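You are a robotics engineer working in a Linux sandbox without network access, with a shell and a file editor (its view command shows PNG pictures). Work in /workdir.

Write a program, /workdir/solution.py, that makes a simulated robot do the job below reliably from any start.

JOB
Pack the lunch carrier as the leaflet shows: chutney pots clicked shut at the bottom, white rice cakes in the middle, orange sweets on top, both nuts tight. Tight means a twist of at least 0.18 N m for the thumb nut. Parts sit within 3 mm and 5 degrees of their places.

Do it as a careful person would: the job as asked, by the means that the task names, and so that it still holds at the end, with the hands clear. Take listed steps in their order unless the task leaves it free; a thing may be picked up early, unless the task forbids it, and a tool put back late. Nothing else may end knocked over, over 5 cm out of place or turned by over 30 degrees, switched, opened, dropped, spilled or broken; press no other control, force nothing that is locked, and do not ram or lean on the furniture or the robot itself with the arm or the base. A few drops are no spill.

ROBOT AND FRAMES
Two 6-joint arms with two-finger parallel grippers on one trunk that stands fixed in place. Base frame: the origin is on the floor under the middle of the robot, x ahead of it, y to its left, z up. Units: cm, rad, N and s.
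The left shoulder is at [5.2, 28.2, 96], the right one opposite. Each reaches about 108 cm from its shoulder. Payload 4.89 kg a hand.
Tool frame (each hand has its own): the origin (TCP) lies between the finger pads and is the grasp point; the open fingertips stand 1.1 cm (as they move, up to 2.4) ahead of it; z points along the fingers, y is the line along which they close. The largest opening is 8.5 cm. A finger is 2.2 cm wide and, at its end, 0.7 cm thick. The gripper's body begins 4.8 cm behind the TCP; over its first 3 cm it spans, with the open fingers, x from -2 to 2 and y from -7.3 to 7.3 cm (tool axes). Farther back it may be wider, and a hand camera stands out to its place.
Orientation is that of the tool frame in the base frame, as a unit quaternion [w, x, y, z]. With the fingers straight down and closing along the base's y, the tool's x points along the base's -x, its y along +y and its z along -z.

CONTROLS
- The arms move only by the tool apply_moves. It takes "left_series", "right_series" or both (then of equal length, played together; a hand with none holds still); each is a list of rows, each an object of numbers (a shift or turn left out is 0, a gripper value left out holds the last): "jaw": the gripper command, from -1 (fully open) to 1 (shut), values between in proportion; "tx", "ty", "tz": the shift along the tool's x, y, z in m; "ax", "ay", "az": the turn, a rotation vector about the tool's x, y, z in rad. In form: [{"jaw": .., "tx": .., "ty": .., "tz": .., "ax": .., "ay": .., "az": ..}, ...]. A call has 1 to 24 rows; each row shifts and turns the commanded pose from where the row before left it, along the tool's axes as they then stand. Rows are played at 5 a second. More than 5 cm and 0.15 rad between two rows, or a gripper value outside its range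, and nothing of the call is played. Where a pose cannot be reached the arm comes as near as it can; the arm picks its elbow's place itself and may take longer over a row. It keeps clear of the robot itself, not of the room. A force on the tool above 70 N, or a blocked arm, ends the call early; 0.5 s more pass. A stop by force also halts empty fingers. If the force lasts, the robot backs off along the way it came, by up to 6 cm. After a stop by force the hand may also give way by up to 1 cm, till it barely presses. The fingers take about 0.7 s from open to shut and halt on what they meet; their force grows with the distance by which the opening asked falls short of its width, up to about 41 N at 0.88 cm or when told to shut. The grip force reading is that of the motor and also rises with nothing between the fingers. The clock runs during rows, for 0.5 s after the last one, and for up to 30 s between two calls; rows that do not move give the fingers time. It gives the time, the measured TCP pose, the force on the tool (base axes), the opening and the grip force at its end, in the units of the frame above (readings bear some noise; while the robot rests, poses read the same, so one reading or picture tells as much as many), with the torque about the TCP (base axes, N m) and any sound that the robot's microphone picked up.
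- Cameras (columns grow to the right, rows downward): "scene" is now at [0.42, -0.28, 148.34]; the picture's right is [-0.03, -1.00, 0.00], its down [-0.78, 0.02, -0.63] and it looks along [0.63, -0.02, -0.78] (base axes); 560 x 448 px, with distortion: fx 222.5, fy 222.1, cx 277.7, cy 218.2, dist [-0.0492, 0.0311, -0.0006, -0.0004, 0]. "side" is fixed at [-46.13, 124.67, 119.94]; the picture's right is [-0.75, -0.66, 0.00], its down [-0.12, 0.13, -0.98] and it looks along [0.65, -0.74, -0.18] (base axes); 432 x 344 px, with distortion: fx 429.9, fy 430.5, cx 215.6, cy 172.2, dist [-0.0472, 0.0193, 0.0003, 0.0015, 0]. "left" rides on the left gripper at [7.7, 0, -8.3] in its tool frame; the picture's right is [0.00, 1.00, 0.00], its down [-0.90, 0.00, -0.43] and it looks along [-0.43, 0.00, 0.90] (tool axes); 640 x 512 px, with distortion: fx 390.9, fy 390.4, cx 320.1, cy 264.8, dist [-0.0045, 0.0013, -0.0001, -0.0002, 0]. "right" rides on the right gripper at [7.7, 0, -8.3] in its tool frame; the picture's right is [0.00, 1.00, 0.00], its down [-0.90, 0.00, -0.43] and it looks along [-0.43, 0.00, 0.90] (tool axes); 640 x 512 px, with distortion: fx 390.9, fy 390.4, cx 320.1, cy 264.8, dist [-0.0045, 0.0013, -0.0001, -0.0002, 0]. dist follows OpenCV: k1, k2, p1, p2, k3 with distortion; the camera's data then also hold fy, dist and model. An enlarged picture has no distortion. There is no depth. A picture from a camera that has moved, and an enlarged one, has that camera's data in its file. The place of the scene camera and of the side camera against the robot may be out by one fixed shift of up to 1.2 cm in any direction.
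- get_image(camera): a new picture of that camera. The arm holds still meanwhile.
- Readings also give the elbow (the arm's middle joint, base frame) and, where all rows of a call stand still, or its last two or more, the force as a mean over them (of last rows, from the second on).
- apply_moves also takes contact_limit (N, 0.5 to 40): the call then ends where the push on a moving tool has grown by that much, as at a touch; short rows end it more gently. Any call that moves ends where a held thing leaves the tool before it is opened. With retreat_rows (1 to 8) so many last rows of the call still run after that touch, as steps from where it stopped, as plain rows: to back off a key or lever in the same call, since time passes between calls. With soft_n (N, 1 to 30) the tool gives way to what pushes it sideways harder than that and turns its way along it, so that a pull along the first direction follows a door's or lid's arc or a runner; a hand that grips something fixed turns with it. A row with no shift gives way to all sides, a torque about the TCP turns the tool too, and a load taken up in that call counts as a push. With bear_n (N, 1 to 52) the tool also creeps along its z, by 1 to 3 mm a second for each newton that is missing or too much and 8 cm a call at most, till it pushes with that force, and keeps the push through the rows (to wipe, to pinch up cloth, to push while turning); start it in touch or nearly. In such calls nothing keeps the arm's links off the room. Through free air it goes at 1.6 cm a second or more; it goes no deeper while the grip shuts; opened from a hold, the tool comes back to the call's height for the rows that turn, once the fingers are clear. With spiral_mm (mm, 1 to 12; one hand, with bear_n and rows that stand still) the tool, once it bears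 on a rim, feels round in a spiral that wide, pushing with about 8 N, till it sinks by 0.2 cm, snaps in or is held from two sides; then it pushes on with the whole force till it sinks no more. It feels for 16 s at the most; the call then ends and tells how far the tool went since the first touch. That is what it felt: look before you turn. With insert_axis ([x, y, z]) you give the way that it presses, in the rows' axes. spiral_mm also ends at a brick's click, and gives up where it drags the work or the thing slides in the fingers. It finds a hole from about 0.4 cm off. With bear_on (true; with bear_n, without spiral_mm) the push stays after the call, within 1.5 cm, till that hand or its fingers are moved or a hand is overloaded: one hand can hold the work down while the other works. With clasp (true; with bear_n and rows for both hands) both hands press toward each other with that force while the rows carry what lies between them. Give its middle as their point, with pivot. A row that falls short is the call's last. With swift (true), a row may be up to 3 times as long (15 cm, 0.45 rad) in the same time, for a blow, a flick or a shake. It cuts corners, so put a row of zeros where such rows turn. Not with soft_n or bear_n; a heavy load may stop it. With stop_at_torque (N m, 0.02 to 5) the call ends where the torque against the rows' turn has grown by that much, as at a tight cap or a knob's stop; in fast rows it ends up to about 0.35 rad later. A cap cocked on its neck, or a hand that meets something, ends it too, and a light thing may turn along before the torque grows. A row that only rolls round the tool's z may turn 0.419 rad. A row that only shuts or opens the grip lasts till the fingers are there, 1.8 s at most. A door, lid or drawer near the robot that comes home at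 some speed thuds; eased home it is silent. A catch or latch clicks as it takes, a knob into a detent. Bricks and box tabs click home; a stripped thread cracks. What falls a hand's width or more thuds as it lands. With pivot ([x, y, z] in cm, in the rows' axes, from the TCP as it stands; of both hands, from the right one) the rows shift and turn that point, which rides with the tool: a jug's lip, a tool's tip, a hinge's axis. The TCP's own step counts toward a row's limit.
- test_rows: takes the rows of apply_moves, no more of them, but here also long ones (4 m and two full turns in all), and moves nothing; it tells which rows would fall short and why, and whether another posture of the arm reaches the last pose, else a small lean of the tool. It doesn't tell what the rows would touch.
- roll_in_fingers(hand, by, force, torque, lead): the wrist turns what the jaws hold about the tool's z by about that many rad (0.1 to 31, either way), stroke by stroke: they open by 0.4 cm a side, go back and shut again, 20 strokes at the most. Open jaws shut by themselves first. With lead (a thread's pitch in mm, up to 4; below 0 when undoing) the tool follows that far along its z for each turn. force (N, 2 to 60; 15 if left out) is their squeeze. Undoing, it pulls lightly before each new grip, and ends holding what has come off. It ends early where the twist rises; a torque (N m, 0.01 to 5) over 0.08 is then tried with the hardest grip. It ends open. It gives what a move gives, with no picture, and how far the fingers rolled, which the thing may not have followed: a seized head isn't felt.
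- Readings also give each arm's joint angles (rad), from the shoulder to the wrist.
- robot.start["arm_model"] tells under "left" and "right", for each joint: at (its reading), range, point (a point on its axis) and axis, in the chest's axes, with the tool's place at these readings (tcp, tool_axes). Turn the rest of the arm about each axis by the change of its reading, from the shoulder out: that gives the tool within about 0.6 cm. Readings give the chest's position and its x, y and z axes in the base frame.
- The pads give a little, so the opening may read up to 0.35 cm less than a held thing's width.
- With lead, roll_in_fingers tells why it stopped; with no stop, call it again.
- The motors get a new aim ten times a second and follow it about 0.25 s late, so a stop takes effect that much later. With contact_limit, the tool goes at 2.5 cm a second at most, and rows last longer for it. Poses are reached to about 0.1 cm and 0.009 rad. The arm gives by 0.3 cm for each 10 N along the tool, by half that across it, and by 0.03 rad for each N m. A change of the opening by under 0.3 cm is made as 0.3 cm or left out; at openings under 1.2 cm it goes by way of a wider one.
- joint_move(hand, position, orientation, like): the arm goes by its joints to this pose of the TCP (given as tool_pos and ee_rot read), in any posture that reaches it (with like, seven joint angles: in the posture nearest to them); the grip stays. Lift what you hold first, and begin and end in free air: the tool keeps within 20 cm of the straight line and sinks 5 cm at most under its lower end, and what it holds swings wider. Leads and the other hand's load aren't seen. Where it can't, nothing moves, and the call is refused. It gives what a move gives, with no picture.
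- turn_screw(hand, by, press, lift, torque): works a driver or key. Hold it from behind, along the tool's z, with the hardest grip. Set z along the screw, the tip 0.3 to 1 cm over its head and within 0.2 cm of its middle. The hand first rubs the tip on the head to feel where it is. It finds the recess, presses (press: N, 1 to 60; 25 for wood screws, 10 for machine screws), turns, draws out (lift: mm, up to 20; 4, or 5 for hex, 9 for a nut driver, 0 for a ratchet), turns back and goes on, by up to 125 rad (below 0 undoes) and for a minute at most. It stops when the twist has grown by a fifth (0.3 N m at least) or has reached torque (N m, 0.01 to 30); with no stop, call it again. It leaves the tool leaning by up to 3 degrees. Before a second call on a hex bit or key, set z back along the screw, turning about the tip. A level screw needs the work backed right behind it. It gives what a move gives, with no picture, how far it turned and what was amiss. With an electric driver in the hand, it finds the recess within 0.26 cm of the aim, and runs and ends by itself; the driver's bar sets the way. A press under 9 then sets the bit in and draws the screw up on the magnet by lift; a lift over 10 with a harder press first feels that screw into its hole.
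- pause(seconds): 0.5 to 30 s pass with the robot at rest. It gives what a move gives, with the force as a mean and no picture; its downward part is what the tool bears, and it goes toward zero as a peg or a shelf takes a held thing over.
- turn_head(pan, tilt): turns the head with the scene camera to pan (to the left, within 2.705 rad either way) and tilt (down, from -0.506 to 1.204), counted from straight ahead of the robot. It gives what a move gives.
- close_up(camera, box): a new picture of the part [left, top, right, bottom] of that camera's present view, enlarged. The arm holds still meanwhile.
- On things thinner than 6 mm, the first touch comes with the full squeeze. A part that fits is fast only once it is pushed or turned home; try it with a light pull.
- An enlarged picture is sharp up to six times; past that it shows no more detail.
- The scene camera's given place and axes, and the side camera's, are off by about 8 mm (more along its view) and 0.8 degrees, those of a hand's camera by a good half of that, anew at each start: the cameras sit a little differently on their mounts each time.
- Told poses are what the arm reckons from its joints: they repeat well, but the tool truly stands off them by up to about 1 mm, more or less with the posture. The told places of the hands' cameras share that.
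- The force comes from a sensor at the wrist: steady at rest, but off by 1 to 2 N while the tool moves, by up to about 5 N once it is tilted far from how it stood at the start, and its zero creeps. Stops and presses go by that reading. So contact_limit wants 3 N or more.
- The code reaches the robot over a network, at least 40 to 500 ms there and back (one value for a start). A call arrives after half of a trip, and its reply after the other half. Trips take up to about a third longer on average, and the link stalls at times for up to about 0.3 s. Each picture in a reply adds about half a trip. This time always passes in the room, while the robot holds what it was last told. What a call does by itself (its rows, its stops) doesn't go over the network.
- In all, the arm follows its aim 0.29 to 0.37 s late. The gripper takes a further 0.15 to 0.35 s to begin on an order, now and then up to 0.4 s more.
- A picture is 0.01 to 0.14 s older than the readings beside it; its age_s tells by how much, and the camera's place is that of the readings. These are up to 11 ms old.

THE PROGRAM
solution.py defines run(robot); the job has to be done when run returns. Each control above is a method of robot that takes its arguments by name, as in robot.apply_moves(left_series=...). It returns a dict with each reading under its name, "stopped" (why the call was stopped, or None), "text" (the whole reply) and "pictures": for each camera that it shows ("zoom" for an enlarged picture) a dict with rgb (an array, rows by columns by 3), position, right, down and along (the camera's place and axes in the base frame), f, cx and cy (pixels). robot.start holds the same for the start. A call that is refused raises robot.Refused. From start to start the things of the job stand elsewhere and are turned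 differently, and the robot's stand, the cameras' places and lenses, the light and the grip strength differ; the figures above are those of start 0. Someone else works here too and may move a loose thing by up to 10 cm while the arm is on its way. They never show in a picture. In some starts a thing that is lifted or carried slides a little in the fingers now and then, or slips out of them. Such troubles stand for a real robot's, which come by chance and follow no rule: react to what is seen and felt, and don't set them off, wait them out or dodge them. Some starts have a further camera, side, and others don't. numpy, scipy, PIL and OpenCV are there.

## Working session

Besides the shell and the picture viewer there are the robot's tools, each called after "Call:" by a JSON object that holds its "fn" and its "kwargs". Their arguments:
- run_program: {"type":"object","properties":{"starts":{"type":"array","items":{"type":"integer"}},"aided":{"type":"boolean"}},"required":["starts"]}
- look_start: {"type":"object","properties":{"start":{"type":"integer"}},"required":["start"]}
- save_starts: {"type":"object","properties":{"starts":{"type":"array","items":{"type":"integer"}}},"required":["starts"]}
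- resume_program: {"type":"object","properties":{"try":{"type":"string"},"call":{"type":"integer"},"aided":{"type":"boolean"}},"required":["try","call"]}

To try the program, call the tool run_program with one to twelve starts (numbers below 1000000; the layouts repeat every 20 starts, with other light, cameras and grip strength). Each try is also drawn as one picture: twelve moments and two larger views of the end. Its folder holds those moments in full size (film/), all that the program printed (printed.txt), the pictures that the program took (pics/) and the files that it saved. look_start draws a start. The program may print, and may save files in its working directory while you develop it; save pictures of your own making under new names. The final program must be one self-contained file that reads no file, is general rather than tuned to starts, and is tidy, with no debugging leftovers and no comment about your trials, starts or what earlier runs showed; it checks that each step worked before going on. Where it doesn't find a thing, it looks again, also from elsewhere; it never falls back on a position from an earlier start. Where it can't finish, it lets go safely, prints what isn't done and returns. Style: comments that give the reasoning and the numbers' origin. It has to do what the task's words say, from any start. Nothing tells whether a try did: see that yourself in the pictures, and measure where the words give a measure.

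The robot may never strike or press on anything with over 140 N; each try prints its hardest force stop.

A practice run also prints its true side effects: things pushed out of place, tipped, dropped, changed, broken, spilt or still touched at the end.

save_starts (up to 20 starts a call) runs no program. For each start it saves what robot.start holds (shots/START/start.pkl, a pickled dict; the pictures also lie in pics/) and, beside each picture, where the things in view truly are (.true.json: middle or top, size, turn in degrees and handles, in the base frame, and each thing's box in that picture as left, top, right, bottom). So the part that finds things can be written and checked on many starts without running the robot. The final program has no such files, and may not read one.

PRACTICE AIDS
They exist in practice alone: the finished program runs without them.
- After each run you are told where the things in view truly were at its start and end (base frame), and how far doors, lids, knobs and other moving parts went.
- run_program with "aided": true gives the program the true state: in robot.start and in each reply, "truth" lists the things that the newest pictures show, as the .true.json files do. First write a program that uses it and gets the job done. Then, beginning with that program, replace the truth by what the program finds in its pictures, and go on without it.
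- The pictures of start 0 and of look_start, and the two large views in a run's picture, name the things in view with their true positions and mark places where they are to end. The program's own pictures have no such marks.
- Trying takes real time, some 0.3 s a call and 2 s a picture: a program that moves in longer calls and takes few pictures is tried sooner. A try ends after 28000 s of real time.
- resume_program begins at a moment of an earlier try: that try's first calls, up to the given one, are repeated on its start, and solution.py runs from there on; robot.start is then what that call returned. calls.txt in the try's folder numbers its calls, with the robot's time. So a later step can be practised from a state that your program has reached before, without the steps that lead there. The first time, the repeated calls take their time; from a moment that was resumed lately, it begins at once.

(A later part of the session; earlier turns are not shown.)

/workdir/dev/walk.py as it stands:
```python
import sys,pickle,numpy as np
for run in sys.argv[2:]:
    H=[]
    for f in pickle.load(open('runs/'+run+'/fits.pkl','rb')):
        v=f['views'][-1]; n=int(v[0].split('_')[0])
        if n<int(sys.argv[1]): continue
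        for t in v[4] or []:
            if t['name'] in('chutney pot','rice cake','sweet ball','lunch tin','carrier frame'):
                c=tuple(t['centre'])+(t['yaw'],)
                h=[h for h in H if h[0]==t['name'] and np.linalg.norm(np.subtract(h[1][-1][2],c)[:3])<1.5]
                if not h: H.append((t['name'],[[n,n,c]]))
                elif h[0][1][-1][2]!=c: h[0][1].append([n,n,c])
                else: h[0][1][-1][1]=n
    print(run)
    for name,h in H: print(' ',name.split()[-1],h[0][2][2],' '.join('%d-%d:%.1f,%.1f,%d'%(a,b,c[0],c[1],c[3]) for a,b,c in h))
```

```bash
cd /workdir && cat src/c_vsearch.py src/e_plan.py
```

```text
# ---------------------------------------------------------------- finding a fallen part

def lowest_point(kind, ups):
    """How far up a part's lowest point is from its origin, for upward directions in its frame."""
    look = kind.fallen
    return (ups @ np.vstack(look.lines + look.under + look.bodies)[::3].T).min(-1)


def unexplained_edges(view, known):
    """For eight directions, each pixel's distance from the nearest edge of that direction that
    belongs to none of the known parts."""
    across, down = (cv2.Sobel(view.detail, cv2.CV_32F, *order) for order in ((1, 0), (0, 1)))
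    edges = cv2.Canny(np.int16(across), np.int16(down), 14, 28, L2gradient=True)
    for part in known:
        _, pixels, normals = outline(part, view, known)
        stretch = np.clip(np.linalg.norm(pixels - np.roll(pixels, 1, 0), axis=1, keepdims=True), 1, 12) / 2
        for pixel, along in zip(pixels, stretch * normals[:, ::-1] * (1, -1)):
            cv2.line(edges, *np.int32(np.rint([pixel - along, pixel + along])).tolist(), 0, 2)
    direction = np.angle(((across + 1j * down) ** 2).sum(2)) / 2 + np.pi / 2
    return np.array([cv2.distanceTransform(
        np.uint8((edges == 0) | (np.abs(wrap(direction - k * np.pi / 8, np.pi)) > 0.33)), cv2.DIST_L2, 3) for k in range(8)])


class Search:
    """Looks for a part that may lie any way up, on the table or on the known parts. Poses are drawn
    at random, and the best are varied by less and less."""

    def __init__(self, kind, views, known, table):
        self.kind, self.views, self.known, self.table = kind, views, known, table
        self.random = np.random.default_rng(0)
        self.edges = [unexplained_edges(view, known) for view in views]
        self.colours = [view.likeness(kind.colour) for view in views]
        self.middle = np.array([0, 0, kind.height / 2])
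        # The outline from each of many sides, as 64 points that each stand for an equal length.
        k = np.arange(300) + 0.5
        self.sides = np.column_stack([np.sqrt(k * (300 - k)) * np.cos(2.4 * k), np.sqrt(k * (300 - k)) * np.sin(2.4 * k), k - 150]) / 150
        outlines = []
        for side in self.sides:
            points, pieces = edges_towards(Part(kind, None, kind.fallen), self.middle + 32 * side)
            way = np.cumsum(np.linalg.norm(np.cross(pieces, side), axis=1))
            chosen = np.searchsorted(way, way[-1] * (0.618 * np.arange(64) % 1))
            outlines.append((points[chosen] - self.middle, unit(pieces[chosen]), way[-1] / (2 * np.pi * kind.radius)))
        self.points, self.tangents, self.lengths = map(np.array, zip(*outlines))
        self.bulk = self.random.choice(kind.bulk, 12) - self.middle

    def score(self, turns, middles, slack, count, hiding=False):
        """The length of outline that lies within slack of an edge, less a charge for all of it,
        plus the share of the bulk that has the right colour."""
        total, back = 0, turns.transpose(0, 2, 1)
        for view, edges, colour in zip(self.views, self.edges, self.colours):
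            to_eye = view.T[:3, 3] - middles
            side = (np.einsum("mij,mj->mi", back, to_eye) @ self.sides.T).argmax(1)
            points = self.points[side, :count] @ back + middles[:, None]
            pixels = view.project(points)
            ahead = view.project(points + 0.1 * self.tangents[side, :count] @ back) - pixels
            direction = np.rint(np.arctan2(ahead[..., 1], ahead[..., 0]) * 8 / np.pi).astype(int) % 8
            at = view.index(pixels)
            off = edges[(direction, *at)] * np.linalg.norm(to_eye, axis=1, keepdims=True) / view.focal[0]
            shown = unhidden(points.reshape(-1, 3), view, self.known).reshape(off.shape) if hiding else view.free[at]
            total += self.lengths[side] * (shown * (1 / (1 + (off / slack) ** 4) - 0.35)).mean(1)
            total += 0.3 * (colour * view.free)[view.index(view.project(0.8 * self.bulk @ back + middles[:, None]))].mean(1)
        return total / len(self.views) - in_leaflet(self.kind, middles, self.known)

    def supported(self, turns, middles):
        """The middles, moved to a height between lying on the table and lying on what is near."""
        top = np.zeros(len(middles))
        for other in self.known:
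            for piece in other.kind.blocks if other.kind is not LEAFLET else ():
                near = depth_outside([piece], carry(inv(other.T), middles)[:, :2]) < self.kind.radius
                top[near] = np.maximum(top[near], other.T[2, 3] + piece[6] - self.table.T[2, 3])
        ground = self.table.T[2, 3] + turns[:, 2] @ self.middle - lowest_point(self.kind, turns[:, 2])
        return np.column_stack([middles[:, :2], np.clip(middles[:, 2], ground, ground + top)]), ground, top

    def draw(self, near, spread, count, tipped):
        """Random poses. If not tipped they are upright, on the side or upside down."""
        tilts = self.random.random(count) if tipped else self.random.choice((0, 0.5, 1), count)
        sides = self.random.uniform(0, 2 * np.pi, count) * (self.random.random(count) < 0.5)
        turns = Rotation.from_euler("ZXZ", np.column_stack(
            [self.random.uniform(0, 2 * np.pi, count), np.pi * tilts, sides])).as_matrix()
        middles = near + self.random.normal(0, spread, (count, 3)) * self.random.choice((0.3, 0.6, 1, 2), (count, 1))
        middles, ground, top = self.supported(turns, middles)
        middles[:, 2] = ground + top * np.maximum(self.random.uniform(-0.3, 1, count), 0) ** 1.5
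        on_table = self.table.beside(middles) < 1.5
        return turns[on_table], middles[on_table]

    def best(self, turns, middles, scores, count):
        """The best poses, but only one of any that are much alike."""
        order = np.argsort(-scores)[:40 * count]
        cells = np.rint(np.hstack([middles[order] / 1.2, 2 * turns[order, :, 2]]))
        order = order[np.sort(np.unique(cells, axis=0, return_index=True)[1])[:count]]
        return turns[order], middles[order], scores[order]

    def candidates(self, near, spread, tipped):
        slack, batches, size = 0.3 + 0.05 * self.kind.radius, [], 4 if tipped else 2
        for _ in range(int(3 + 2 * spread)):
            turns, middles = self.draw(near, spread, 1800 * size, tipped)
            batches.append(self.best(turns, middles, self.score(turns, middles, slack, 24), 75 * size))
        turns, middles, _ = self.best(*map(np.concatenate, zip(*batches)), 150 * size)
        for slack, count in zip(np.geomspace(slack, 0.14, 7), (100, 60, 40, 25, 15, 8, 4)):
            copies = 2500 * size // len(turns)
            turns, middles = np.repeat(turns, copies, 0), np.repeat(middles, copies, 0)
            change = self.random.normal(0, slack, (len(turns), 6)) * self.random.uniform(0.2, 1.5, (len(turns), 1))
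            change[1::4, 5] *= 8        # the eyelets count for little, so their direction is found late
            if not tipped:              # then it turns only about the vertical or about its own axis
                change[:, 3:] = change[:, 5:] * np.where(change[:, 4:5] > 0, turns[:, 2], (0, 0, 1))
            change[::copies] = 0
            turns = turns @ Rotation.from_rotvec(1.5 * change[:, 3:] / self.kind.radius).as_matrix()
            middles = self.supported(turns, middles + change[:, :3])[0]
            turns, middles, _ = self.best(turns, middles, self.score(turns, middles, slack, 64), count * size)
        return [pose(middle, Rotation.from_matrix(turn).as_rotvec()) @ pose(-self.middle) for turn, middle in zip(turns, middles)]

    def find(self, near, spread):
        """The likeliest pose near a point, as (rating, part). Mirror images offer edges that are roughly
        right, so the rating also asks that the pictures bear the edges out to the pixel."""
        found = []
        for T in self.candidates(near, spread, False) + self.candidates(near, spread, True):
            part = Part(self.kind, T, self.kind.fallen)
            adjust([part], self.views, (0.2, 0.2, 0.2, 0.05, 0.05, 0.05 * (self.kind.period > 0)), (3, 2, 1.5), self.known)
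            score = self.score(part.T[None, :3, :3], part.middle[None], 0.14, 64, hiding=True)[0]
            found.append((score * agreement(part, self.views, self.known) ** 2, part))
        return max(found, key=first)


# ---------------------------------------------------------------- grasps and clear paths

class Grip:
    """Openings of the jaws: wide on the way down, asked to hold, the part's width (give or take spread),
    and loose to let go inside the carrier. tip is the fingertips' height above the part's underside."""

    def __init__(self, wide, asked, width, loose, tip, y=0.0, yaws=(0.0, np.pi), spread=0.25):
        self.wide, self.asked, self.width, self.spread, self.loose = wide, asked, width, spread, loose
        self.tip, self.y, self.yaws = tip, y, yaws

    def tool(self, yaw, lean):
        """The tool's pose in the part's frame. A leaning finger (2.2 wide) dips one corner, so
        it is raised by that much and grips nearer to that corner."""
        aside = np.clip(2 * lean, -0.6, 0.6)
        height = self.tip + (1.1 - abs(aside)) * np.sin(abs(lean))
        return hand_pose((0, self.y, height), yaw, lean) @ pose((-aside, 0, -fingertip(self.width)))


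class Pinch(Grip):
    """A grip for a fallen part: across the y of any of the places, which are poses in the
    part's frame, with the hand coming from any side."""

    def __init__(self, wide, asked, width, places, **options):
        super().__init__(wide, asked, width, wide, 0, **options)
        self.places = np.array(places)

    def tools(self):
        turns = [pose(turn=(0, lean, 0)) @ pose((aside, 0, 0.4 - fingertip(self.width)))
                 for lean in ROUND for aside in (-0.6, 0, 0.6)]
        return (self.places[:, None] @ np.array(turns)).reshape(-1, 4, 4)


def all_round(*heights, y=0.0):
    return [level((0, 0, z), yaw) @ pose((0, y, 0)) for z in heights for yaw in ROUND]


def either_way(*points, yaw=0.0):
    return [level(point, yaw + turn) for point in points for turn in (0, np.pi)]


ROUND = np.radians(np.arange(0, 360, 10))
GRIPS = {
    TIN: Grip(2.5, 0.0, 0.43, 1.6, 2.1, y=6.05),        # by the wall, half way between the eyelets
    LID: Grip(3.5, 0.0, 1.55, 3.0, 1.25, yaws=ROUND),   # by the knob
    HANDLE: Grip(3.0, 0.0, 1.3, 2.6, 3.3),              # by the bar
    POT: Grip(5.4, 3.7, 4.0, 4.7, 1.0, yaws=[0]),
    CAP: Grip(5.8, 4.3, 4.6, 5.3, 0.3, yaws=[0]),
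    NUT: Grip(4.0, 2.0, 2.6, 3.4, 0.9, yaws=[0]),
    # Food dents from 7 N on: these openings press it with about 2 N.
    CAKE: Grip(6.0, 4.3, 4.35, 5.4, 0.55, yaws=[0]),
    SWEET: Grip(5.2, 4.03, 4.15, 4.8, 0.7, yaws=[0]),
}
PINCHES = {
    TIN: [Pinch(2.2, 0.0, 0.43, [T @ turn for T in all_round(2.7, y=6.05) for turn in either_way((0, 0, 0))]),
          Pinch(3.4, 0.0, 2.0, either_way(*[(x, 0, 3.6) for x in RODS]))],                  # by an eyelet
    LID: [Pinch(3.0, 0.0, 1.55, all_round(1.7, 2.0)), Pinch(3.4, 0.0, 2.0, either_way(*[(x, 0, 0.6) for x in RODS]))],
    # End to end, the fingers stop at 7.4 on the handle's posts, or at 8.2 on the ends of its bar.
    HANDLE: [Pinch(OPEN, 0.0, 7.8, either_way(*[(0, y, 3.0) for y in (-0.4, 0, 0.4)], yaw=np.pi / 2), spread=0.6),
             Pinch(2.6, 0.0, 1.3, [pose((0, 0, 4.45), (roll, 0, 0)) for roll in ROUND])],
    POT: [Pinch(4.8, 3.7, 4.0, all_round(0.9, 1.8))],
    CAP: [Pinch(5.4, 4.3, 4.6, all_round(0.45, 0.75))],
    # A nut that has rolled against something is taken end to end, off its axis.
    NUT: [Pinch(3.6, 2.0, 2.6, all_round(1.0, 1.4)),
          Pinch(2.7, 1.3, 1.9, [T @ pose(turn=(roll, 0, 0)) for T in all_round(0.95, y=0.6)[::6] for roll in ROUND[9::18]])],
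    CAKE: [Pinch(5.5, 4.3, 4.35, all_round(1.0, 1.4))],
    SWEET: [Pinch(5.0, 4.03, 4.15, all_round(1.2))],
}


def alike(kind, T):
    """The poses in which a part of this kind looks the same as at T."""
    return [T @ level((0, 0, 0), yaw) for yaw in (np.arange(0, 6, kind.period) if kind.period else ROUND)]


def withdrawn(tools, distance):
    """Tool poses moved as nearly upwards as can be without moving along the line of closing."""
    moved, closing = np.array(tools), tools[..., :3, 1]
    moved[..., :3, 3] += distance * unit((0, 0, 1) - closing * closing[..., 2:])
    return moved


def gaps(middles, radii, obstacles, within=3.0):
    """For each obstacle and each set of spheres, the room between them, counted up to within."""
    room = np.full((len(obstacles), *middles.shape[:2]), within)
    for gap, obstacle in zip(room, obstacles):
        off = np.abs(middles - obstacle.T[:3, 3]) - radii[:, None] - within
        near = (np.maximum(off[..., 0], off[..., 1]) < obstacle.kind.radius) & (off[..., 2] < obstacle.kind.height)
        gap[near] = obstacle.distance(middles[near]) - np.broadcast_to(radii, near.shape)[near]
    return np.minimum(room.min(2), within)


def awkwardness(arm, poses, width, obstacles, margin=0.1):
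    """A cost for each tool pose that grows as things come close; infinite if it cannot be taken."""
    spare, roll, middles, radii = arm.posture(poses, hand_spheres(width))
    cost, within = np.full(len(poses), np.inf), spare > 1
    room = gaps(middles[within], radii, obstacles)
    cost[within] = np.where(room > margin, 0.5 / np.maximum(room, margin) - 0.5 / 3, np.inf).sum(0)
    return cost + 0.03 * roll ** 2 + 0.2 * np.maximum(5 - spare, 0)


def plan_transfer(arms, part, goals, obstacles, leans):
    """The least awkward way to take the part to one of the goals: (cost, arm, the part's pose,
    the tool's pose in the part's frame, goal). Nothing on the table overhangs, so a hand that
    has room at a grasp also has room straight above it."""
    grip, starts = GRIPS[part.kind], alike(part.kind, part.T)
    others = [other for other in obstacles if other is not part]
    best = (np.inf, None, None, None, None)
    for lean, arm in itertools.product(sorted(leans, key=abs), arms):
        price = 4 * abs(lean)
        if price > best[0] or not goals:
            break
        grasps = np.array([grip.tool(yaw, lean) for yaw in grip.yaws])
        costs = []
        for places, width, rise in ((starts, grip.wide, 6), (goals, grip.loose, 17 if part.kind is TIN else 8)):
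            poses = (np.array(places)[:, None] @ grasps).reshape(-1, 4, 4)
            cost = awkwardness(arm, poses, width, others)
            cost[arm.posture(raised(poses, rise), np.zeros((0, 4)))[0] < 1] = np.inf
            costs.append(cost.reshape(len(places), len(grasps)))
        total = price + costs[0].min(0) + costs[1].min(0)
        k = total.argmin()
        if total[k] < best[0]:
            best = (total[k], arm, starts[costs[0][:, k].argmin()], grasps[k], goals[costs[1][:, k].argmin()])
    return best


def plan_rescue(arms, part, spots, obstacles):
    """The way to lift a fallen part and set it on one of the spots as nearly upright as the hand
    can: (cost, arm, grip, the tool's pose in the part's frame, goal). The hand leans by up to
    65 degrees each way, so a part that is upside down is let go on its edge, to fall upright."""
    starts, steepest = [], np.radians(65)
    others = [other for other in obstacles if other is not part]
    for arm, grip in itertools.product(arms, PINCHES[part.kind]):
        grasps = grip.tools()
        tools = part.T @ grasps
        usable = (-tools[:, 2, 2] > np.cos(steepest)) & (np.abs(tools[:, 2, 1]) < 0.6)
        grasps, tools = grasps[usable], tools[usable]
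        cost = sum(awkwardness(arm, withdrawn(tools, up), grip.wide, obstacles, 0.03) for up in (0, 1.5, 3, 5)) / 8
        cost[np.isinf(awkwardness(arm, tools, grip.width, others, 0.03))] = np.inf
        slant = np.arccos(np.clip(-grasps[:, 2, 2], -1, 1))     # of the hand, were the part upright
        cost += 2 * (1 + tools[:, 2, 2]) + slant ** 2 + 20 * np.maximum(slant - steepest, 0)
        starts += [(cost[k], arm, grip, grasps[k], slant[k]) for k in np.argsort(cost)[:12] if np.isfinite(cost[k])]
    best = (np.inf, None, None, None, None)
    for (cost, arm, grip, grasp, slant), lean in itertools.product(starts, np.radians((65, 55, 40, 20, 0))):
        left_over = max(slant - lean, 0)
        cost += 20 * (left_over - max(slant - steepest, 0))
        if cost < best[0] and spots:
            tipped = pose(turn=left_over * unit(np.cross(grasp[:3, 2], (0, 0, -1))))
            tipped = raised(tipped, -lowest_point(part.kind, tipped[2, :3]))
            goals = np.array([level(spot[:3, 3], yaw) @ tipped for spot in spots for yaw in ROUND[::2]])
            total = cost + awkwardness(arm, goals @ grasp, grip.wide, others) / 2
            total += awkwardness(arm, raised(goals @ grasp, 6), grip.wide, others) / 2
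            bulk = part.kind.bulk @ goals[:, :3, :3].transpose(0, 2, 1) + goals[:, None, :3, 3] + (0, 0, 0.8)
            total[gaps(bulk, np.zeros(bulk.shape[1]), others).min(0) < 0.5] = np.inf
            if total.min() < best[0]:
                best = (total.min(), arm, grip, grasp, goals[total.argmin()])
    return best


def plan_hold(helper, point, arm, tool, obstacles):
    """The pose at which the lower corner of the helper's shut fingertips rests on point, leaning away
    from the other arm's hand, which turns at tool: (cost, pose)."""
    hand = hand_spheres(GRIPS[NUT].wide)
    swept = Kind("turning hand", [block(r - z, np.hypot(x, y) + r, bottom=-r - z) for x, y, z, r in hand])
    others = [other for other in obstacles if other.kind not in (HANDLE, NUT, FRAME)]
    others += [Part(swept, level(tool[:3, 3])), arm.bulk(tool, hand[:0])]
    x, y, _ = tool[:3, 3] - point
    poses = np.array([hand_pose(point, np.arctan2(y, x) + yaw, lean) @ pose((-1.1, 0, -fingertip(0)), (0, 0, roll))
                      for yaw in np.radians((-30, -15, 0, 15, 30)) for lean in np.radians((20, 35, 45, 55)) for roll in (0, np.pi)])
    cost = awkwardness(helper, poses, 0, others, margin=1.0) + awkwardness(helper, raised(poses, 3), 0, obstacles)
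    return cost.min(), poses[cost.argmin()]


def plan_path(arm, goal, width, obstacles, hub):
    """Waypoints for the shortest way up, across and down that keeps clear; where there is none,
    the hand goes by way of the hub, a place in free air where it can turn."""
    spheres = hand_spheres(width)
    if arm.held:
        spheres = np.vstack([spheres, np.insert(carry(arm.held_at, arm.held.kind.bulk), 3, 0.55, axis=1)])
    obstacles = [other for other in obstacles if other is not arm.held]

    def clear(poses, margin):
        spare, _, middles, radii = arm.posture(np.array(poses), spheres)
        return (spare > min(margin, 0.4)) & (gaps(middles, radii, obstacles, abs(margin)).min(0) >= margin)

    # Where a stop has left the hand nearer to something than planned, it may leave as near.
    for margin, by_hub in itertools.product((1.5, 0.25, -0.5), (False, True)):
        ends = [[raised(T, up) for up in (0, 2, 4, 6, 9, 12, 16, 20, 25)] for T in (arm.aim, goal)]
        ends = [list(itertools.compress(poses, clear(poses, margin))) for poses in ends]
        for up, over in sorted(itertools.product(*ends), key=lambda pair: pair[0][2, 3] + pair[1][2, 3]):
            way = [up, *(pose(hub - T[:3, 3]) @ T for T in (up, over) if by_hub), over]
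            if clear([T for A, B in zip(way, way[1:]) for T in arm.line(A, B, 1.5)], margin).all():
                return way + [goal]
    raise Trouble(f"no clear way for the {arm.side} arm")
```

```bash
cd /workdir && python3 dev/walk.py 395 050_start45 | head -40; ls runs/050_start45 runs/050_start45/pics | head -30
```

```text
050_start45
  frame 81.5 395-458:68.5,1.7,-42 492-542:68.7,1.8,-41 551-551:68.8,1.8,-41 562-691:68.8,1.7,-41 704-847:68.8,1.8,-41
  tin 76.8 395-458:68.6,1.7,-42 492-551:68.8,1.8,-41 562-691:68.9,1.8,-41 704-803:68.8,1.8,-41 815-815:68.8,1.9,-41 847-847:68.9,1.9,-41
  tin 85.0 395-458:68.5,1.6,-42 492-542:68.8,1.8,-41 551-562:68.8,1.7,-41 664-682:68.9,1.7,-41 691-691:68.8,1.7,-41 704-847:68.8,1.8,-41
  tin 80.9 395-458:68.6,1.7,138 492-551:68.8,1.8,139 562-815:68.9,1.8,139 847-847:68.9,1.9,139
  pot 76.3 395-458:70.6,4.0,-71 492-542:70.7,4.1,-72 551-551:70.7,4.0,-72 562-682:70.8,4.0,-72 691-691:70.7,4.0,-71 704-704:70.7,4.1,-71 803-847:70.7,4.1,-72
  cake 80.3 395-458:66.6,-0.6,-180 492-562:67.2,-0.4,-178 664-682:67.3,-0.4,-178 691-815:67.2,-0.4,-178 847-847:67.2,-0.3,-178
  ball 84.8 395-458:70.4,3.9,-170 492-542:71.4,4.1,-152 551-562:71.5,4.1,-152 664-682:71.6,4.1,-152 691-704:71.5,4.1,-152 803-847:71.5,4.2,-152
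  pot 76.3 395-542:66.6,-0.4,88 551-815:66.7,-0.5,88 847-847:66.7,-0.4,88
  cake 80.3 395-458:70.6,3.9,180 492-542:71.2,4.0,-170 551-551:71.3,4.0,-170 562-682:71.3,3.9,-170 691-815:71.3,4.0,-169 847-847:71.3,4.1,-170
  ball 84.8 395-458:66.5,-0.6,7 492-551:67.5,-0.3,18 562-691:67.6,-0.3,18 704-803:67.5,-0.3,18 815-847:67.5,-0.2,18
runs/050_start45:
calls.txt
ck.pkl
film
film.png
fits.pkl
log.txt
pics
printed.txt
solution.py

runs/050_start45/pics:
000_left.json
000_left.png
000_right.json
000_right.png
000_scene.json
000_scene.png
000_side.json
000_side.png
002_scene.json
002_scene.png
007_left.json
007_left.png
010_left.json
010_left.png
012_left.json
012_left.png
015_left.json
015_left.png
```

```bash
cd /workdir && awk '$1>=420 && $1<=495' runs/050_start45/log.txt | cut -c1-220; sed -n 455,492p runs/050_start45/calls.txt | cut -c1-160
```

```text
 422  768.7      apply r  [68.91, 2.5, 99.68] F [0.1, -0.4, -0.5] Mz -0.02 w 8.53 g 0.1  
 423  768.7   fit inspect sweet q 0.00 c 0.00 moved [-0.  0.  0.] [0. 0. 0.] err [0.09 0.07 0.06] tilt 0
 423  768.7   fit inspect sweet q 0.04 c 0.00 moved [0.08 0.01 0.  ] [0. 0. 0.] err [0.06 0.   0.06] tilt 0
 423  768.7   fit confirm carrier lid q 0.99 moved [-0.01 -0.08 -0.  ] [ 0.   0.  -0.2] err [0.07 0.04 0.01] tilt 0 yaw -0.1
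 423  768.7   fit inspect frame q 0.65 moved [-0.03 -0.02  0.  ] [ 0.  0. -0.] err [-0.01  0.    0.01] tilt 0 yaw 0.1
 423  768.7   placed 0 1 2 3 4 5 6 7 8 9 10 11 12
 423  768.7 PUT 13
 423  768.7 !! TROUBLE in put no handle in sight
 423  768.7 !! PRINT Trouble: no handle in sight.
 423  768.7 EMPTY_HAND
 424  770.3      apply r  [68.91, 2.5, 99.68] F [0.1, -0.3, -0.4] Mz -0.02 w 8.53 g 0.0  
 425  772.1 SURVEY
 444  809.4 TAKE_STOCK
 444  809.4   found 18 frame[68.5  1.7 74. ] leaflet[80.5  7.6 74. ] tray[ 76.  -28.8  74. ] handle[76.3  7.  74. ] thumb nut[63.  26.9 74. ] thumb nut[67.2 30.9 74. ]
 444  809.4 EXAMINE handle
 453  840.5   search handle[76.3  7.  73.9] near [76.26  6.99 76.66] views 4 score 0.57 q 0.95 err [ 0.07  0.08 -0.  ] tilt 0 yaw 0.1 10s
 453  840.5   examined True handle[76.3  7.  74. ]
 455  853.4   fit follow_carrier carrier lid q 0.99 moved [-0.    0.01 -0.04] [0.  0.  0.1] err [ 0.09  0.07 -0.04] tilt 0 yaw -0.0
 455  853.4   fit inspect frame q 0.98 moved [ 0.03 -0.    0.  ] [ 0.   0.  -0.3] err [0.03 0.01 0.01] tilt 0 yaw -0.1
 455  853.4   placed 0 1 2 3 4 5 6 7 8 9 10 11 12
 455  853.4 PUT 13
 455  853.4   plan handle [76.27  6.98] cost inf 0.1s
 455  853.4 SET_ASIDE handle
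 455  853.4   plan handle [76.27  6.98] cost inf 0.1s
 455  853.4 RESCUE handle
 455  853.4   rescue plan handle[76.3  7.  74. ] cost 2.98 left width 1.3 hand 22 -> 22 goal [45.5   3.5  73.61] t0 0.8s
 456  856.8      apply l  [70.85, 4.07, 99.24] F [-1.1, 0.7, 1.8] Mz 0.11 w 2.56 g 0.0  
 458  861.2   fit reach handle q 0.97 moved [ 0.02 -0.01 -0.03] [0. 0. 0.] err [0.07 0.1  0.03] tilt 0 yaw 0.1
 462  868.3      apply l {'contact_limit': 5} [77.34, 6.35, 80.14] F [0.5, 1.3, 2.5] Mz 0.15 w 2.56 g 0.2  
 463  869.9      apply l  [77.34, 6.35, 80.13] F [-2.0, 1.1, 1.6] Mz 0.08 w 1.4 g 43.2  
 470  888.4      apply l {'contact_limit': 4} [46.76, 3.31, 80.37] F [-0.6, 0.5, 1.9] Mz 0.1 w 1.4 g 42.5  the force on the tool changed by as much as was as
 471  889.8      apply l  [46.76, 3.31, 80.38] F [-0.8, 0.4, 2.4] Mz 0.09 w 2.56 g 0.0  
 472  891.7 !! TROUBLE in put the handle had to be freed first
 472  891.7 !! PRINT Trouble: the handle had to be freed first.
 472  891.7 EMPTY_HAND
 473  893.1      apply l  [47.16, 4.3, 86.29] F [-0.1, 0.7, 1.6] Mz 0.06 w 3.17 g 0.0  
 474  894.9 SURVEY
 476  900.8      apply l  [85.55, 11.95, 104.46] F [0.1, 0.8, 1.4] Mz -0.03 w 8.53 g 0.1  
 492  925.8 TAKE_STOCK
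 492  925.8   found 18 frame[68.7  1.8 74. ] leaflet[80.4  7.7 74. ] tray[ 75.9 -28.8  74. ] handle[45.6  3.5 74. ] thumb nut[63.1 27.  74. ] thumb nut[67.3 30.9 74. ]
 494  940.4   fit follow_carrier carrier lid q 0.99 moved [ 0.01 -0.08  0.01] [0.  0.  0.2] err [-0.03  0.    0.01] tilt 0 yaw 0.3
 494  940.4   fit inspect frame q 1.00 moved [-0.04  0.05  0.  ] [ 0.   0.  -0.2] err [0.01 0.01 0.01] tilt 0 yaw -0.0
 494  940.4   placed 0 1 2 3 4 5 6 7 8 9 10 11 12
 494  940.4 PUT 13
 494  940.4   plan handle [45.63  3.51] cost 0.11 left lean -0 yaw -20 -> -41 [68.71  1.81 87.61] 0.0s
 495  942.6      apply l  [37.44, 44.45, 110.09] F [-0.9, 0.1, 0.8] Mz 0.01 w 2.99 g 0.0  
455 853.5 s get_image
456 856.8 s apply_moves
457 861.2 s apply_moves
458 861.4 s get_image
459 862.8 s apply_moves
460 864.0 s apply_moves
461 865.2 s apply_moves
462 868.3 s apply_moves
463 869.9 s apply_moves
464 871.5 s apply_moves
465 877.6 s apply_moves
466 881.5 s apply_moves
467 882.7 s apply_moves
468 883.9 s apply_moves
469 885.1 s apply_moves
470 888.4 s apply_moves
471 889.8 s apply_moves
472 891.7 s apply_moves
473 893.1 s apply_moves
474 894.9 s apply_moves
475 899.0 s apply_moves
476 900.8 s apply_moves
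477 901.0 s get_image
478 903.3 s apply_moves
479 903.4 s get_image
480 906.2 s apply_moves
481 906.3 s get_image
482 909.3 s apply_moves
483 909.4 s get_image
484 912.7 s apply_moves
485 917.0 s apply_moves
486 917.1 s get_image
487 920.1 s apply_moves
488 920.2 s get_image
489 922.8 s apply_moves
490 922.9 s get_image
491 925.8 s apply_moves
492 926.0 s get_image
```

```bash
cd /workdir && cat src/d_arm.py; cat dev/log.py
```

```text
# ---------------------------------------------------------------- one arm

OPEN = 8.5
# Link lengths, from the arm model: TCP to wrist, wrist link, the wrist's sideways offset
# from the plane of the arm, upper arm and forearm.
TO_WRIST, WRIST_LINK, WRIST_OFFSET, UPPER_ARM, FOREARM = 24.2, 10.0, 13.4, 42.5, 39.2


class Arm:
    """Turns goals in the base frame into rows. Rows count from the commanded pose, not from
    the measured one, so that is kept track of here, as aim."""

    def __init__(self, robot, side):
        self.robot, self.side, self.reply = robot, side, robot.start
        self.base = np.add(robot.start["arm_model"][side]["point"][0], robot.start["chest position"])
        self.aim = self.pose
        self.camera = Camera()
        self.held, self.held_at = None, None    # the part in the fingers and its pose in the tool frame
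        self.grip, self.taken_from = None, None     # how and where it was picked up
        self.parked, self.pressing = False, False
        self.heard = ""

    def read(self, name):
        return self.reply[f"{self.side}_{name}"]

    @property
    def pose(self):
        w, x, y, z = self.read("ee_rot")
        return pose(self.read("tool_pos"), Rotation.from_quat([x, y, z, w]).as_rotvec())

    @property
    def width(self):
        return self.read("grip_width")

    @property
    def force(self):
        return np.array(self.read("ft_force"))

    @property
    def holding(self):
        """Empty fingers read up to 0.2 N, unless they are shut on each other."""
        return self.read("gripper_force") > 0.5 and abs(self.width - self.grip.width) < self.grip.spread

    def bearing(self, T):
        """The direction, seen from above, in which the arm points for these tool poses."""
        x, y, _ = np.moveaxis(T[..., :3, 3] - TO_WRIST * T[..., :3, 2] - self.base, -1, 0)
        return np.arctan2(y, x) + np.sign(self.base[1]) * np.arcsin(np.minimum(WRIST_OFFSET / np.hypot(x, y), 1))

    def posture(self, T, tool_spheres):
        """For many tool poses: the reach that is left (negative if none), the last joint's angle,
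        and the spheres of the hand, the wrist and the forearm's outer half."""
        bearing = self.bearing(T)
        ahead = np.column_stack([np.cos(bearing), np.sin(bearing), 0 * bearing])
        left = np.cross((0, 0, 1), ahead)
        link = np.cross(T[:, :3, 2], left)
        link /= np.linalg.norm(link, axis=1, keepdims=True)
        wrist = T[:, :3, 3] - TO_WRIST * T[:, :3, 2]
        knee = wrist - WRIST_LINK * link
        end = knee + np.sign(self.base[1]) * WRIST_OFFSET * left
        out, up = ((end - self.base) * ahead).sum(1), end[:, 2] - self.base[2]
        stretch = np.hypot(out, up)
        slope = np.arctan2(up, out) - np.arccos(np.clip(
            (stretch ** 2 + FOREARM ** 2 - UPPER_ARM ** 2) / (2 * stretch * FOREARM), -1, 1))
        forearm = np.cos(slope)[:, None] * ahead + np.outer(np.sin(slope), (0, 0, 1))
        roll = np.arctan2((link * T[:, :3, 1]).sum(1), -(link * T[:, :3, 0]).sum(1))
        links = [np.linspace(a, b, 4, axis=1) for a, b in
                 ((wrist + 2 * link, knee), (knee + 0.15 * (knee - end), end), (end, end - 20 * forearm))]
        middles = np.concatenate([tool_spheres[:, :3] @ T[:, :3, :3].transpose(0, 2, 1) + T[:, None, :3, 3], *links], 1)
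        # The last joint stops at 3.05 rad.
        spare = np.where((stretch > 30) & (np.abs(roll) < 2.9), UPPER_ARM + FOREARM - stretch, -1)
        return spare, roll, middles, np.r_[tool_spheres[:, 3], np.full(12, 4.6)]

    def bulk(self, tool, tool_spheres):
        """The room that it takes up at this tool pose, as an obstacle for the other arm."""
        _, _, middles, radii = self.posture(tool[None], tool_spheres)
        return Part(Kind("arm", [block(z + r, r, at=(x, y), bottom=z - r) for (x, y, z), r in zip(middles[0], radii)]), pose())

    def line(self, A, B, step=4.0):
        """Poses from A to B, no further apart than a row may be. The hand turns the way round
        that keeps the last joint off its end stop."""
        ends = []
        for T in (A, B):
            yaw = self.bearing(T) + wrap(heading(T @ FINGERS_DOWN) - self.bearing(T))
            ends.append(np.r_[T[:3, 3], yaw, turn_of(level((0, 0, 0), -yaw) @ T @ FINGERS_DOWN)])
        change = ends[1] - ends[0]
        # The arm stops 0.3 s late and gives 33 N per cm; at 1.2 cm a row downwards, meeting
        # something unforeseen adds at most 60 N to the 70 N at which it stops.
        count = int(max(np.linalg.norm(change[:3]) / step, -change[2] / 1.2, np.linalg.norm(change[3:]) / 0.135)) + 1
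        return [level(q[:3], q[3]) @ pose(turn=q[4:]) @ FINGERS_DOWN for q in np.linspace(*ends, count + 1)[1:]]

    def take_reply(self, reply):
        self.reply = reply
        self.heard += str(reply.get("heard", ""))
        if self.held:
            self.held.T = self.pose @ self.held_at
        return reply["stopped"] or ("out of reach" if "out of reach" in reply["text"] else None)

    def play(self, rows, **options):
        return self.take_reply(self.robot.apply_moves(**{f"{self.side}_series": rows}, **options))

    def move(self, *goals, step=4.0, feel=None):
        """Straight lines through the goals. With feel it ends at a push of that many newtons,
        and tells whether it did; any other stop is trouble."""
        path = [self.aim]
        for goal in goals:
            path += self.line(path[-1], goal, step)
        path.append(path[-1])   # a still row lets the arm catch up before a picture or reading
        rows = [dict(zip(("tx", "ty", "tz", "ax", "ay", "az"), map(float, np.r_[T[:3, 3] / 100, turn_of(T)])))
                for T in (inv(A) @ B for A, B in zip(path, path[1:]))]
        for chunk in (rows[k:k + 24] for k in range(0, len(rows), 24)):
            stopped = self.play(chunk, **({"contact_limit": feel} if feel and len(chunk) > 1 else {}))
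            if not stopped:
                continue
            reached = np.argmin([np.abs(T - self.pose).sum() for T in path])
            if "as much as was asked" in stopped:
                # The aim stays on the line, as far along as the tool got.
                way = unit(path[-1][:3, 3] - path[0][:3, 3])
                self.aim = pose(way * ((self.pose - path[reached])[:3, 3] @ way)) @ path[reached]
                return True
            self.aim = self.pose
            if "left the tool" not in stopped or not self.held:
                raise Trouble(stopped)
            if not self.holding:
                raise Trouble(f"the {self.held.kind.name} has slipped out")
            # Food is held so lightly that it is sometimes told lost while the fingers still have it.
            return self.move(*path[reached + 1:-1], step=step, feel=feel)
        self.aim = path[-1]
        return False

    def settle(self, goal, point=(0, 0, 0)):
        """Brings a point of the tool frame to where goal has it, making up for the millimetre
        by which the arm stops short of its aim."""
        self.move(goal, step=1.0)
        for _ in range(2):
            short = carry(goal, point) - carry(self.pose, point)
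            if np.linalg.norm(short[:2]) > 0.035:
                self.move(pose(np.clip(0.8 * short, -0.3, 0.3)) @ self.aim)

    def sink(self, depth, feel, step=0.5):
        return self.move(raised(self.aim, -depth), step=step, feel=feel)

    def twist(self, angle, step=0.4, **limit):
        """Turns the hand about its own axis; tells whether a torque has stopped it."""
        count = int(abs(angle) / step) + 1
        stopped = self.play([{"az": float(angle / count)}] * count, **limit)
        self.aim = self.pose if stopped else self.aim @ pose(turn=(0, 0, angle))
        if stopped and "torque" not in stopped:
            raise Trouble(stopped)
        return bool(stopped)

    def jaws(self, width):
        """The fingers halt where a light thing gives way before them; then the order is repeated."""
        for _ in range(4):
            if not self.play([{"jaw": float(1 - 2 * width / OPEN)}]):
                return
            self.aim = self.pose

    def look(self, scale=1.0):
        fingers = hand_spheres(self.width)
        fingers[:, :3] = carry(self.pose, fingers[:, :3])
        return View(self.robot.get_image(camera=self.side)["pictures"][self.side], self.camera, fingers, scale)


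# ======== development logging (not part of the final program)
import pickle as _pk, time as _time, traceback as _tb
np.set_printoptions(precision=2, suppress=True, linewidth=200)
_N={'frame':'carrier frame','tin':'lunch tin','handle':'carrier handle','sweet':'sweet ball'}
_S=dict(truth=None,n=0,t=0,fits=[],f=None)
def _log(*a):
    print('%4d %6.1f'%(_S['n'],_S['t']),*a,file=_S['f'],flush=True)
class _Spy:
    def __init__(s,r): s._r=r; s.start=r.start; s.Refused=r.Refused
    def __getattr__(s,name):
        def call(**k):
            r=getattr(s._r,name)(**k); _S['n']+=1; _S['t']=r.get('time',_S['t'])
            if r.get('pictures'):
                _S['truth']=r.get('truth')
                for c,p in r['pictures'].items(): p['n']='%03d_%s'%(_S['n'],c); p['truth']=r.get('truth')
            h='left' if 'left_series' in k or k.get('hand')=='left' else 'right'
            rows=k.get(h+'_series',[{}])
            if h+'_tool_pos' in r and (not _S.get('hush') or r['stopped'] or r.get('heard')) and (r['stopped'] or r.get('heard') or 'jaw' in rows[0] or 'contact_limit' in k or name!='apply_moves' or 'bear_n' in k or 'stop_at_torque' in k):
                _log('    ',name[:5],h[0],{a:b for a,b in k.items() if 'series' not in a and a!='hand'} or '',r[h+'_tool_pos'],'F',r[h+'_ft_force'],'Mz',r[h+'_moment'][2],'w',r[h+'_grip_width'],'g',r[h+'_gripper_force'],r.get('heard') or r.get('fingers rolled') or '',(r['stopped'] or '').split(': ')[-1][:50],*(['other',r[('left' if h=='right' else 'right')+'_ft_force']] if name[:4]=='roll' else []))
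            return r
        return call
_vi=View.__init__
def _vinit(s,picture,*a,**k):
    _vi(s,picture,*a,**k); s.n=picture.get('n'); s.truth=picture.get('truth')
View.__init__=_vinit
def _err(part,truth):
    T=[t for t in truth or [] if t['name']==_N.get(part.kind.name,part.kind.name)]
    if not T: return ''
    c=carry(part.T,(0,0,part.kind.height/2)); t=min(T,key=lambda t:np.linalg.norm(t['centre']-c))
    return 'err %s tilt %s'%(c-t['centre'],t['tilt'])+(' yaw %.1f'%np.degrees(wrap(heading(part.T)-np.radians(t['yaw']),np.pi)) if part.kind.period else '')
def _record(part,T0,q,freedom,by,views,others):
    _S['fits'].append(dict(kind=part.kind.name,look=([n for n in('standing','held','fallen') if getattr(part.kind,n) is part.look]+['standing'])[0],T0=T0,T=part.T,q=q,freedom=freedom,by=by,views=[(v.n,v.camera.mount,v.camera.table_tint,v.fingers,v.truth,v.rgb.shape[1]/640) for v in views],others=[(o.kind.name,o.T) for o in others if o is not part]))
_loc=locate
def locate(part,views,freedom,others=(),**k):
    T0=part.T; q=_loc(part,views,freedom,others,**k); d=inv(T0)@part.T
    by=[f.name for f in _tb.extract_stack()[:-1] if f.name not in('see','g','<genexpr>')][-1]
    _record(part,T0,q,freedom,by,views,others)
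    if len(views)<4: _log('  fit',by,part.kind.name,'q %.2f'%q+(' c %.2f'%colour_share(part,views[0]) if part.kind in(POT,CAP,SWEET) else ''),'moved',d[:3,3],np.degrees(turn_of(d)).round(1),_err(part,views[-1].truth))
    return q
_pt=plan_transfer
def plan_transfer(arms,part,*a,**k):
    t=_time.time(); r=_pt(arms,part,*a,**k)
    _log('  plan',part.kind.name,part.T[:2,3],'cost %.2f'%r[0],*([r[1].side,'lean %.0f'%np.degrees(np.arcsin(-r[3][2,0])),'yaw %.0f -> %.0f'%tuple(np.degrees(heading(T@r[3]@FINGERS_DOWN)) for T in(r[2],r[4])),r[4][:3,3]] if r[1] else []),'%.1fs'%(_time.time()-t))
    return r
def _wrap(cls,name,after=None,quiet=False):
    f=getattr(cls,name)
    def g(s,*a,**k):
        if not quiet: _log(name.upper(),*[x if isinstance(x,int) else getattr(x,'name',None) or x.kind.name for x in a if isinstance(x,(Kind,Part,int))])
        try: r=f(s,*a,**k)
        except Trouble as e: _log('!! TROUBLE in',name,e); raise
        if after: after(s,r,*a)
        return r
    setattr(cls,name,g)
def _dump(s):
    return dict(table=(s.table.T,s.table.kind.blocks),parts=[(p.kind.name,p.T) for p in s.parts],placed={k:s.parts.index(p) for k,p in s.placed.items()},fastened=set(s.fastened),tight=list(s.to_tighten),parked=[a.parked for a in s.arms],last=s.last_seen,cams=[(a.camera.mount,a.camera.table_tint,a.aim) for a in s.arms],busy=s.busy and s.arms.index(s.busy))
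def _restore(s,d):
    s.set_table(Part(Kind('table',d['table'][1]),d['table'][0])); K={k.name:k for k in KINDS}
    s.parts=[Part(K[k],T,K[k].fallen if tilt(T)>.02 else None) for k,T in d['parts']]; s.placed={k:s.parts[i] for k,i in d['placed'].items()}; s.busy=None if d['busy'] is None else s.arms[d['busy']]
    s.fastened,s.last_seen=d['fastened'],d['last']
    if d.get('parked'): s.to_tighten=d['tight']
    for i,a in enumerate(s.arms): a.parked=d['parked'][i] if 'parked' in d else a is not s.busy
    for a,(m,t,aim) in zip(s.arms,d['cams']): a.camera.mount,a.camera.table_tint,a.aim=m,t,aim
    if d['at']=='survey':
        try: s.survey(*d['args'])
        except Trouble as e: print(e)
_CK={}
def _check(name):
    f=getattr(Packer,name)
    def g(s,*a,**k):
        _CK[_S['n']]=dict(_dump(s),at=name,args=a); _pk.dump(_CK,open('ck.pkl','wb')); return f(s,*a,**k)
    setattr(Packer,name,g)
_check('advance'); _check('survey')
def _resume(*specs):
    def prepare(s,*a):
        C=[(int(x.split(':')[1]),_pk.load(open('/workdir/runs/%s/ck.pkl'%x.split(':')[0],'rb'))) for x in specs]
        n,c=min(C,key=lambda nc:sum(np.abs(a.pose-cam[2]).sum() for a,cam in zip(s.arms,nc[1][nc[0]]['cams'])))
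        _S['n']=n; _restore(s,c[n])
    Packer.prepare=prepare
for _n in('put','set_aside','survey','rescue','prepare','press_shut','run_down','tighten','empty_hand'):
    _wrap(Packer,_n)
_d=lambda p:'%s%s%s'%(p.kind.name,p.T[:3,3].round(1),'t%d'%np.degrees(tilt(p.T)) if tilt(p.T)>.01 else '')
_wrap(Bench,'calibrate',lambda s,r,a,*_:_log('  mount',a.camera.mount[:3,3],'z',r[1]))
_wrap(Bench,'take_stock',lambda s,r,*a:_log('  found',len(s.parts),*[_d(p) for p in s.parts if p not in list(s.placed.values())[1:]]))
_wrap(Bench,'examine',lambda s,r,*a:_log('  examined',r,_d(s.parts[-1]) if r else ''))
_wrap(Packer,'inspect',lambda s,r,*a:_log('  placed',*sorted(s.placed)),quiet=True)
_sf=Search.find
def _find(s,near,spread):
    t=_time.time(); r=_sf(s,near,spread); p=r[1]; q=agreement(p,s.views,s.known); truth=[t for v in s.views for t in v.truth or []]
    _record(p,pose(near),q,spread,'search',s.views,s.known)
    _log('  search',_d(p),'near',near,'views',len(s.views),'score %.2f q %.2f'%(r[0],q),_err(p,truth),'%.0fs'%(_time.time()-t)); return r
Search.find=_find
_pr=plan_rescue
def plan_rescue(arms,part,*a):
    t=_time.time(); r=_pr(arms,part,*a)
    _log('  rescue plan',_d(part),'cost %.2f'%r[0],*([r[1].side,'width',r[2].width,'hand %.0f -> %.0f'%tuple(np.degrees(tilt(T@r[3]@FINGERS_DOWN)) for T in(part.T,r[4])),'goal',r[4][:3,3],'t%d'%np.degrees(tilt(r[4]))] if r[1] else []),'%.1fs'%(_time.time()-t))
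    return r
_ph=plan_hold
def plan_hold(helper,*a):
    r=_ph(helper,*a); _log('  plan hold',helper.side,'cost %.2f'%r[0],'z',r[1][:3,2],'x',r[1][:3,0]); return r
_tw0=Arm.twist
def _tw1(s,angle,step=.4,**k):
    r=_tw0(s,angle,step,**k)
    if step<.4: _S.setdefault('M',[]).append('%.2f'%s.read('moment')[2] if step<.1 else '%.0f'%np.hypot(*s.force[:2])+'!'*r)
    return r
Arm.twist=_tw1
def _turns(name):
    f=getattr(Packer,name)
    def g(s,arm,*a):
        _S['M']=[]; _S['hush']=True
        try: return f(s,arm,*a)
        finally: _S['hush']=False; _log('  turns',name,arm.side,*_S['M'],'other',arm.reply[s.other(arm).side+'_ft_force'])
    setattr(Packer,name,g)
_turns('run_down'); _turns('tighten')
def print(*a,**k):
    import builtins
    if 'file' in k: return builtins.print(*a,**k)
    builtins.print(_S['n'],*[x[:400 if a[0]=='END' else 70].replace('Trouble: the ','') for x in a]); _log('!! PRINT',*a)
def _report(truth):
    by=lambda n:[t for t in truth if t['name']==n]
    P=lambda t:level(t['centre'],np.radians(t['yaw']))
    if not by('carrier frame'): return 'no frame'
    F=P(by('carrier frame')[0])@level((0,0,-7.5)); out=[]
    for t in truth:
        k=[k for k in GRIPS if _N.get(k.name,k.name)==t['name']]
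        if not k: continue
        k=k[0]; c=carry(inv(F),t['centre'])-(0,0,k.height/2); seats=[np.zeros(3)]
        for kk,b,o in STEPS.values(): seats.append(seats[b]+o)
        d=min((c-s+(0,0,{NUT:.6,CAP:.1}.get(k,0)) for s,st in zip(seats[1:],STEPS.values()) if st[0] is k),key=np.linalg.norm)
        out.append('%s %.2f%s'%(k.name.split()[-1],np.linalg.norm(d),'/t%d'%t['tilt'] if t['tilt'] else ''))
    return ' '.join(out)
_pa=Packer.pack
def _pack(s):
    r=_pa(s)
    if 'truth' in s.robot.start and len(s.placed)>12:
        T=[]; a=s.arms[1]; c=carry(s.placed[0].T,(0,0,6))
        for yaw,lean in ((-.7,.44),(.3,.44),(1.3,.44),(.3,-.44)):
            v=s.view(a,c,36,yaw,lean)
            for tr in (v.truth,s.robot.get_image(camera='scene')['truth'] if lean<0 else []):
                T=[u for u in T if not any(u['name']==t['name'] and np.linalg.norm(np.subtract(u['centre'],t['centre']))<1.5 for t in tr)]+list(tr)
        print('END',_report(T))
    return r
Packer.pack=_pack
_run=run
def run(robot):
    _S['f']=open('log.txt','w'); t=_time.time()
    try: _run(_Spy(robot))
    except Trouble as e: print('TROUBLE',e)
    finally:
        _pk.dump(_S['fits'],open('fits.pkl','wb')); _log('real %.0f s'%(_time.time()-t))
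```

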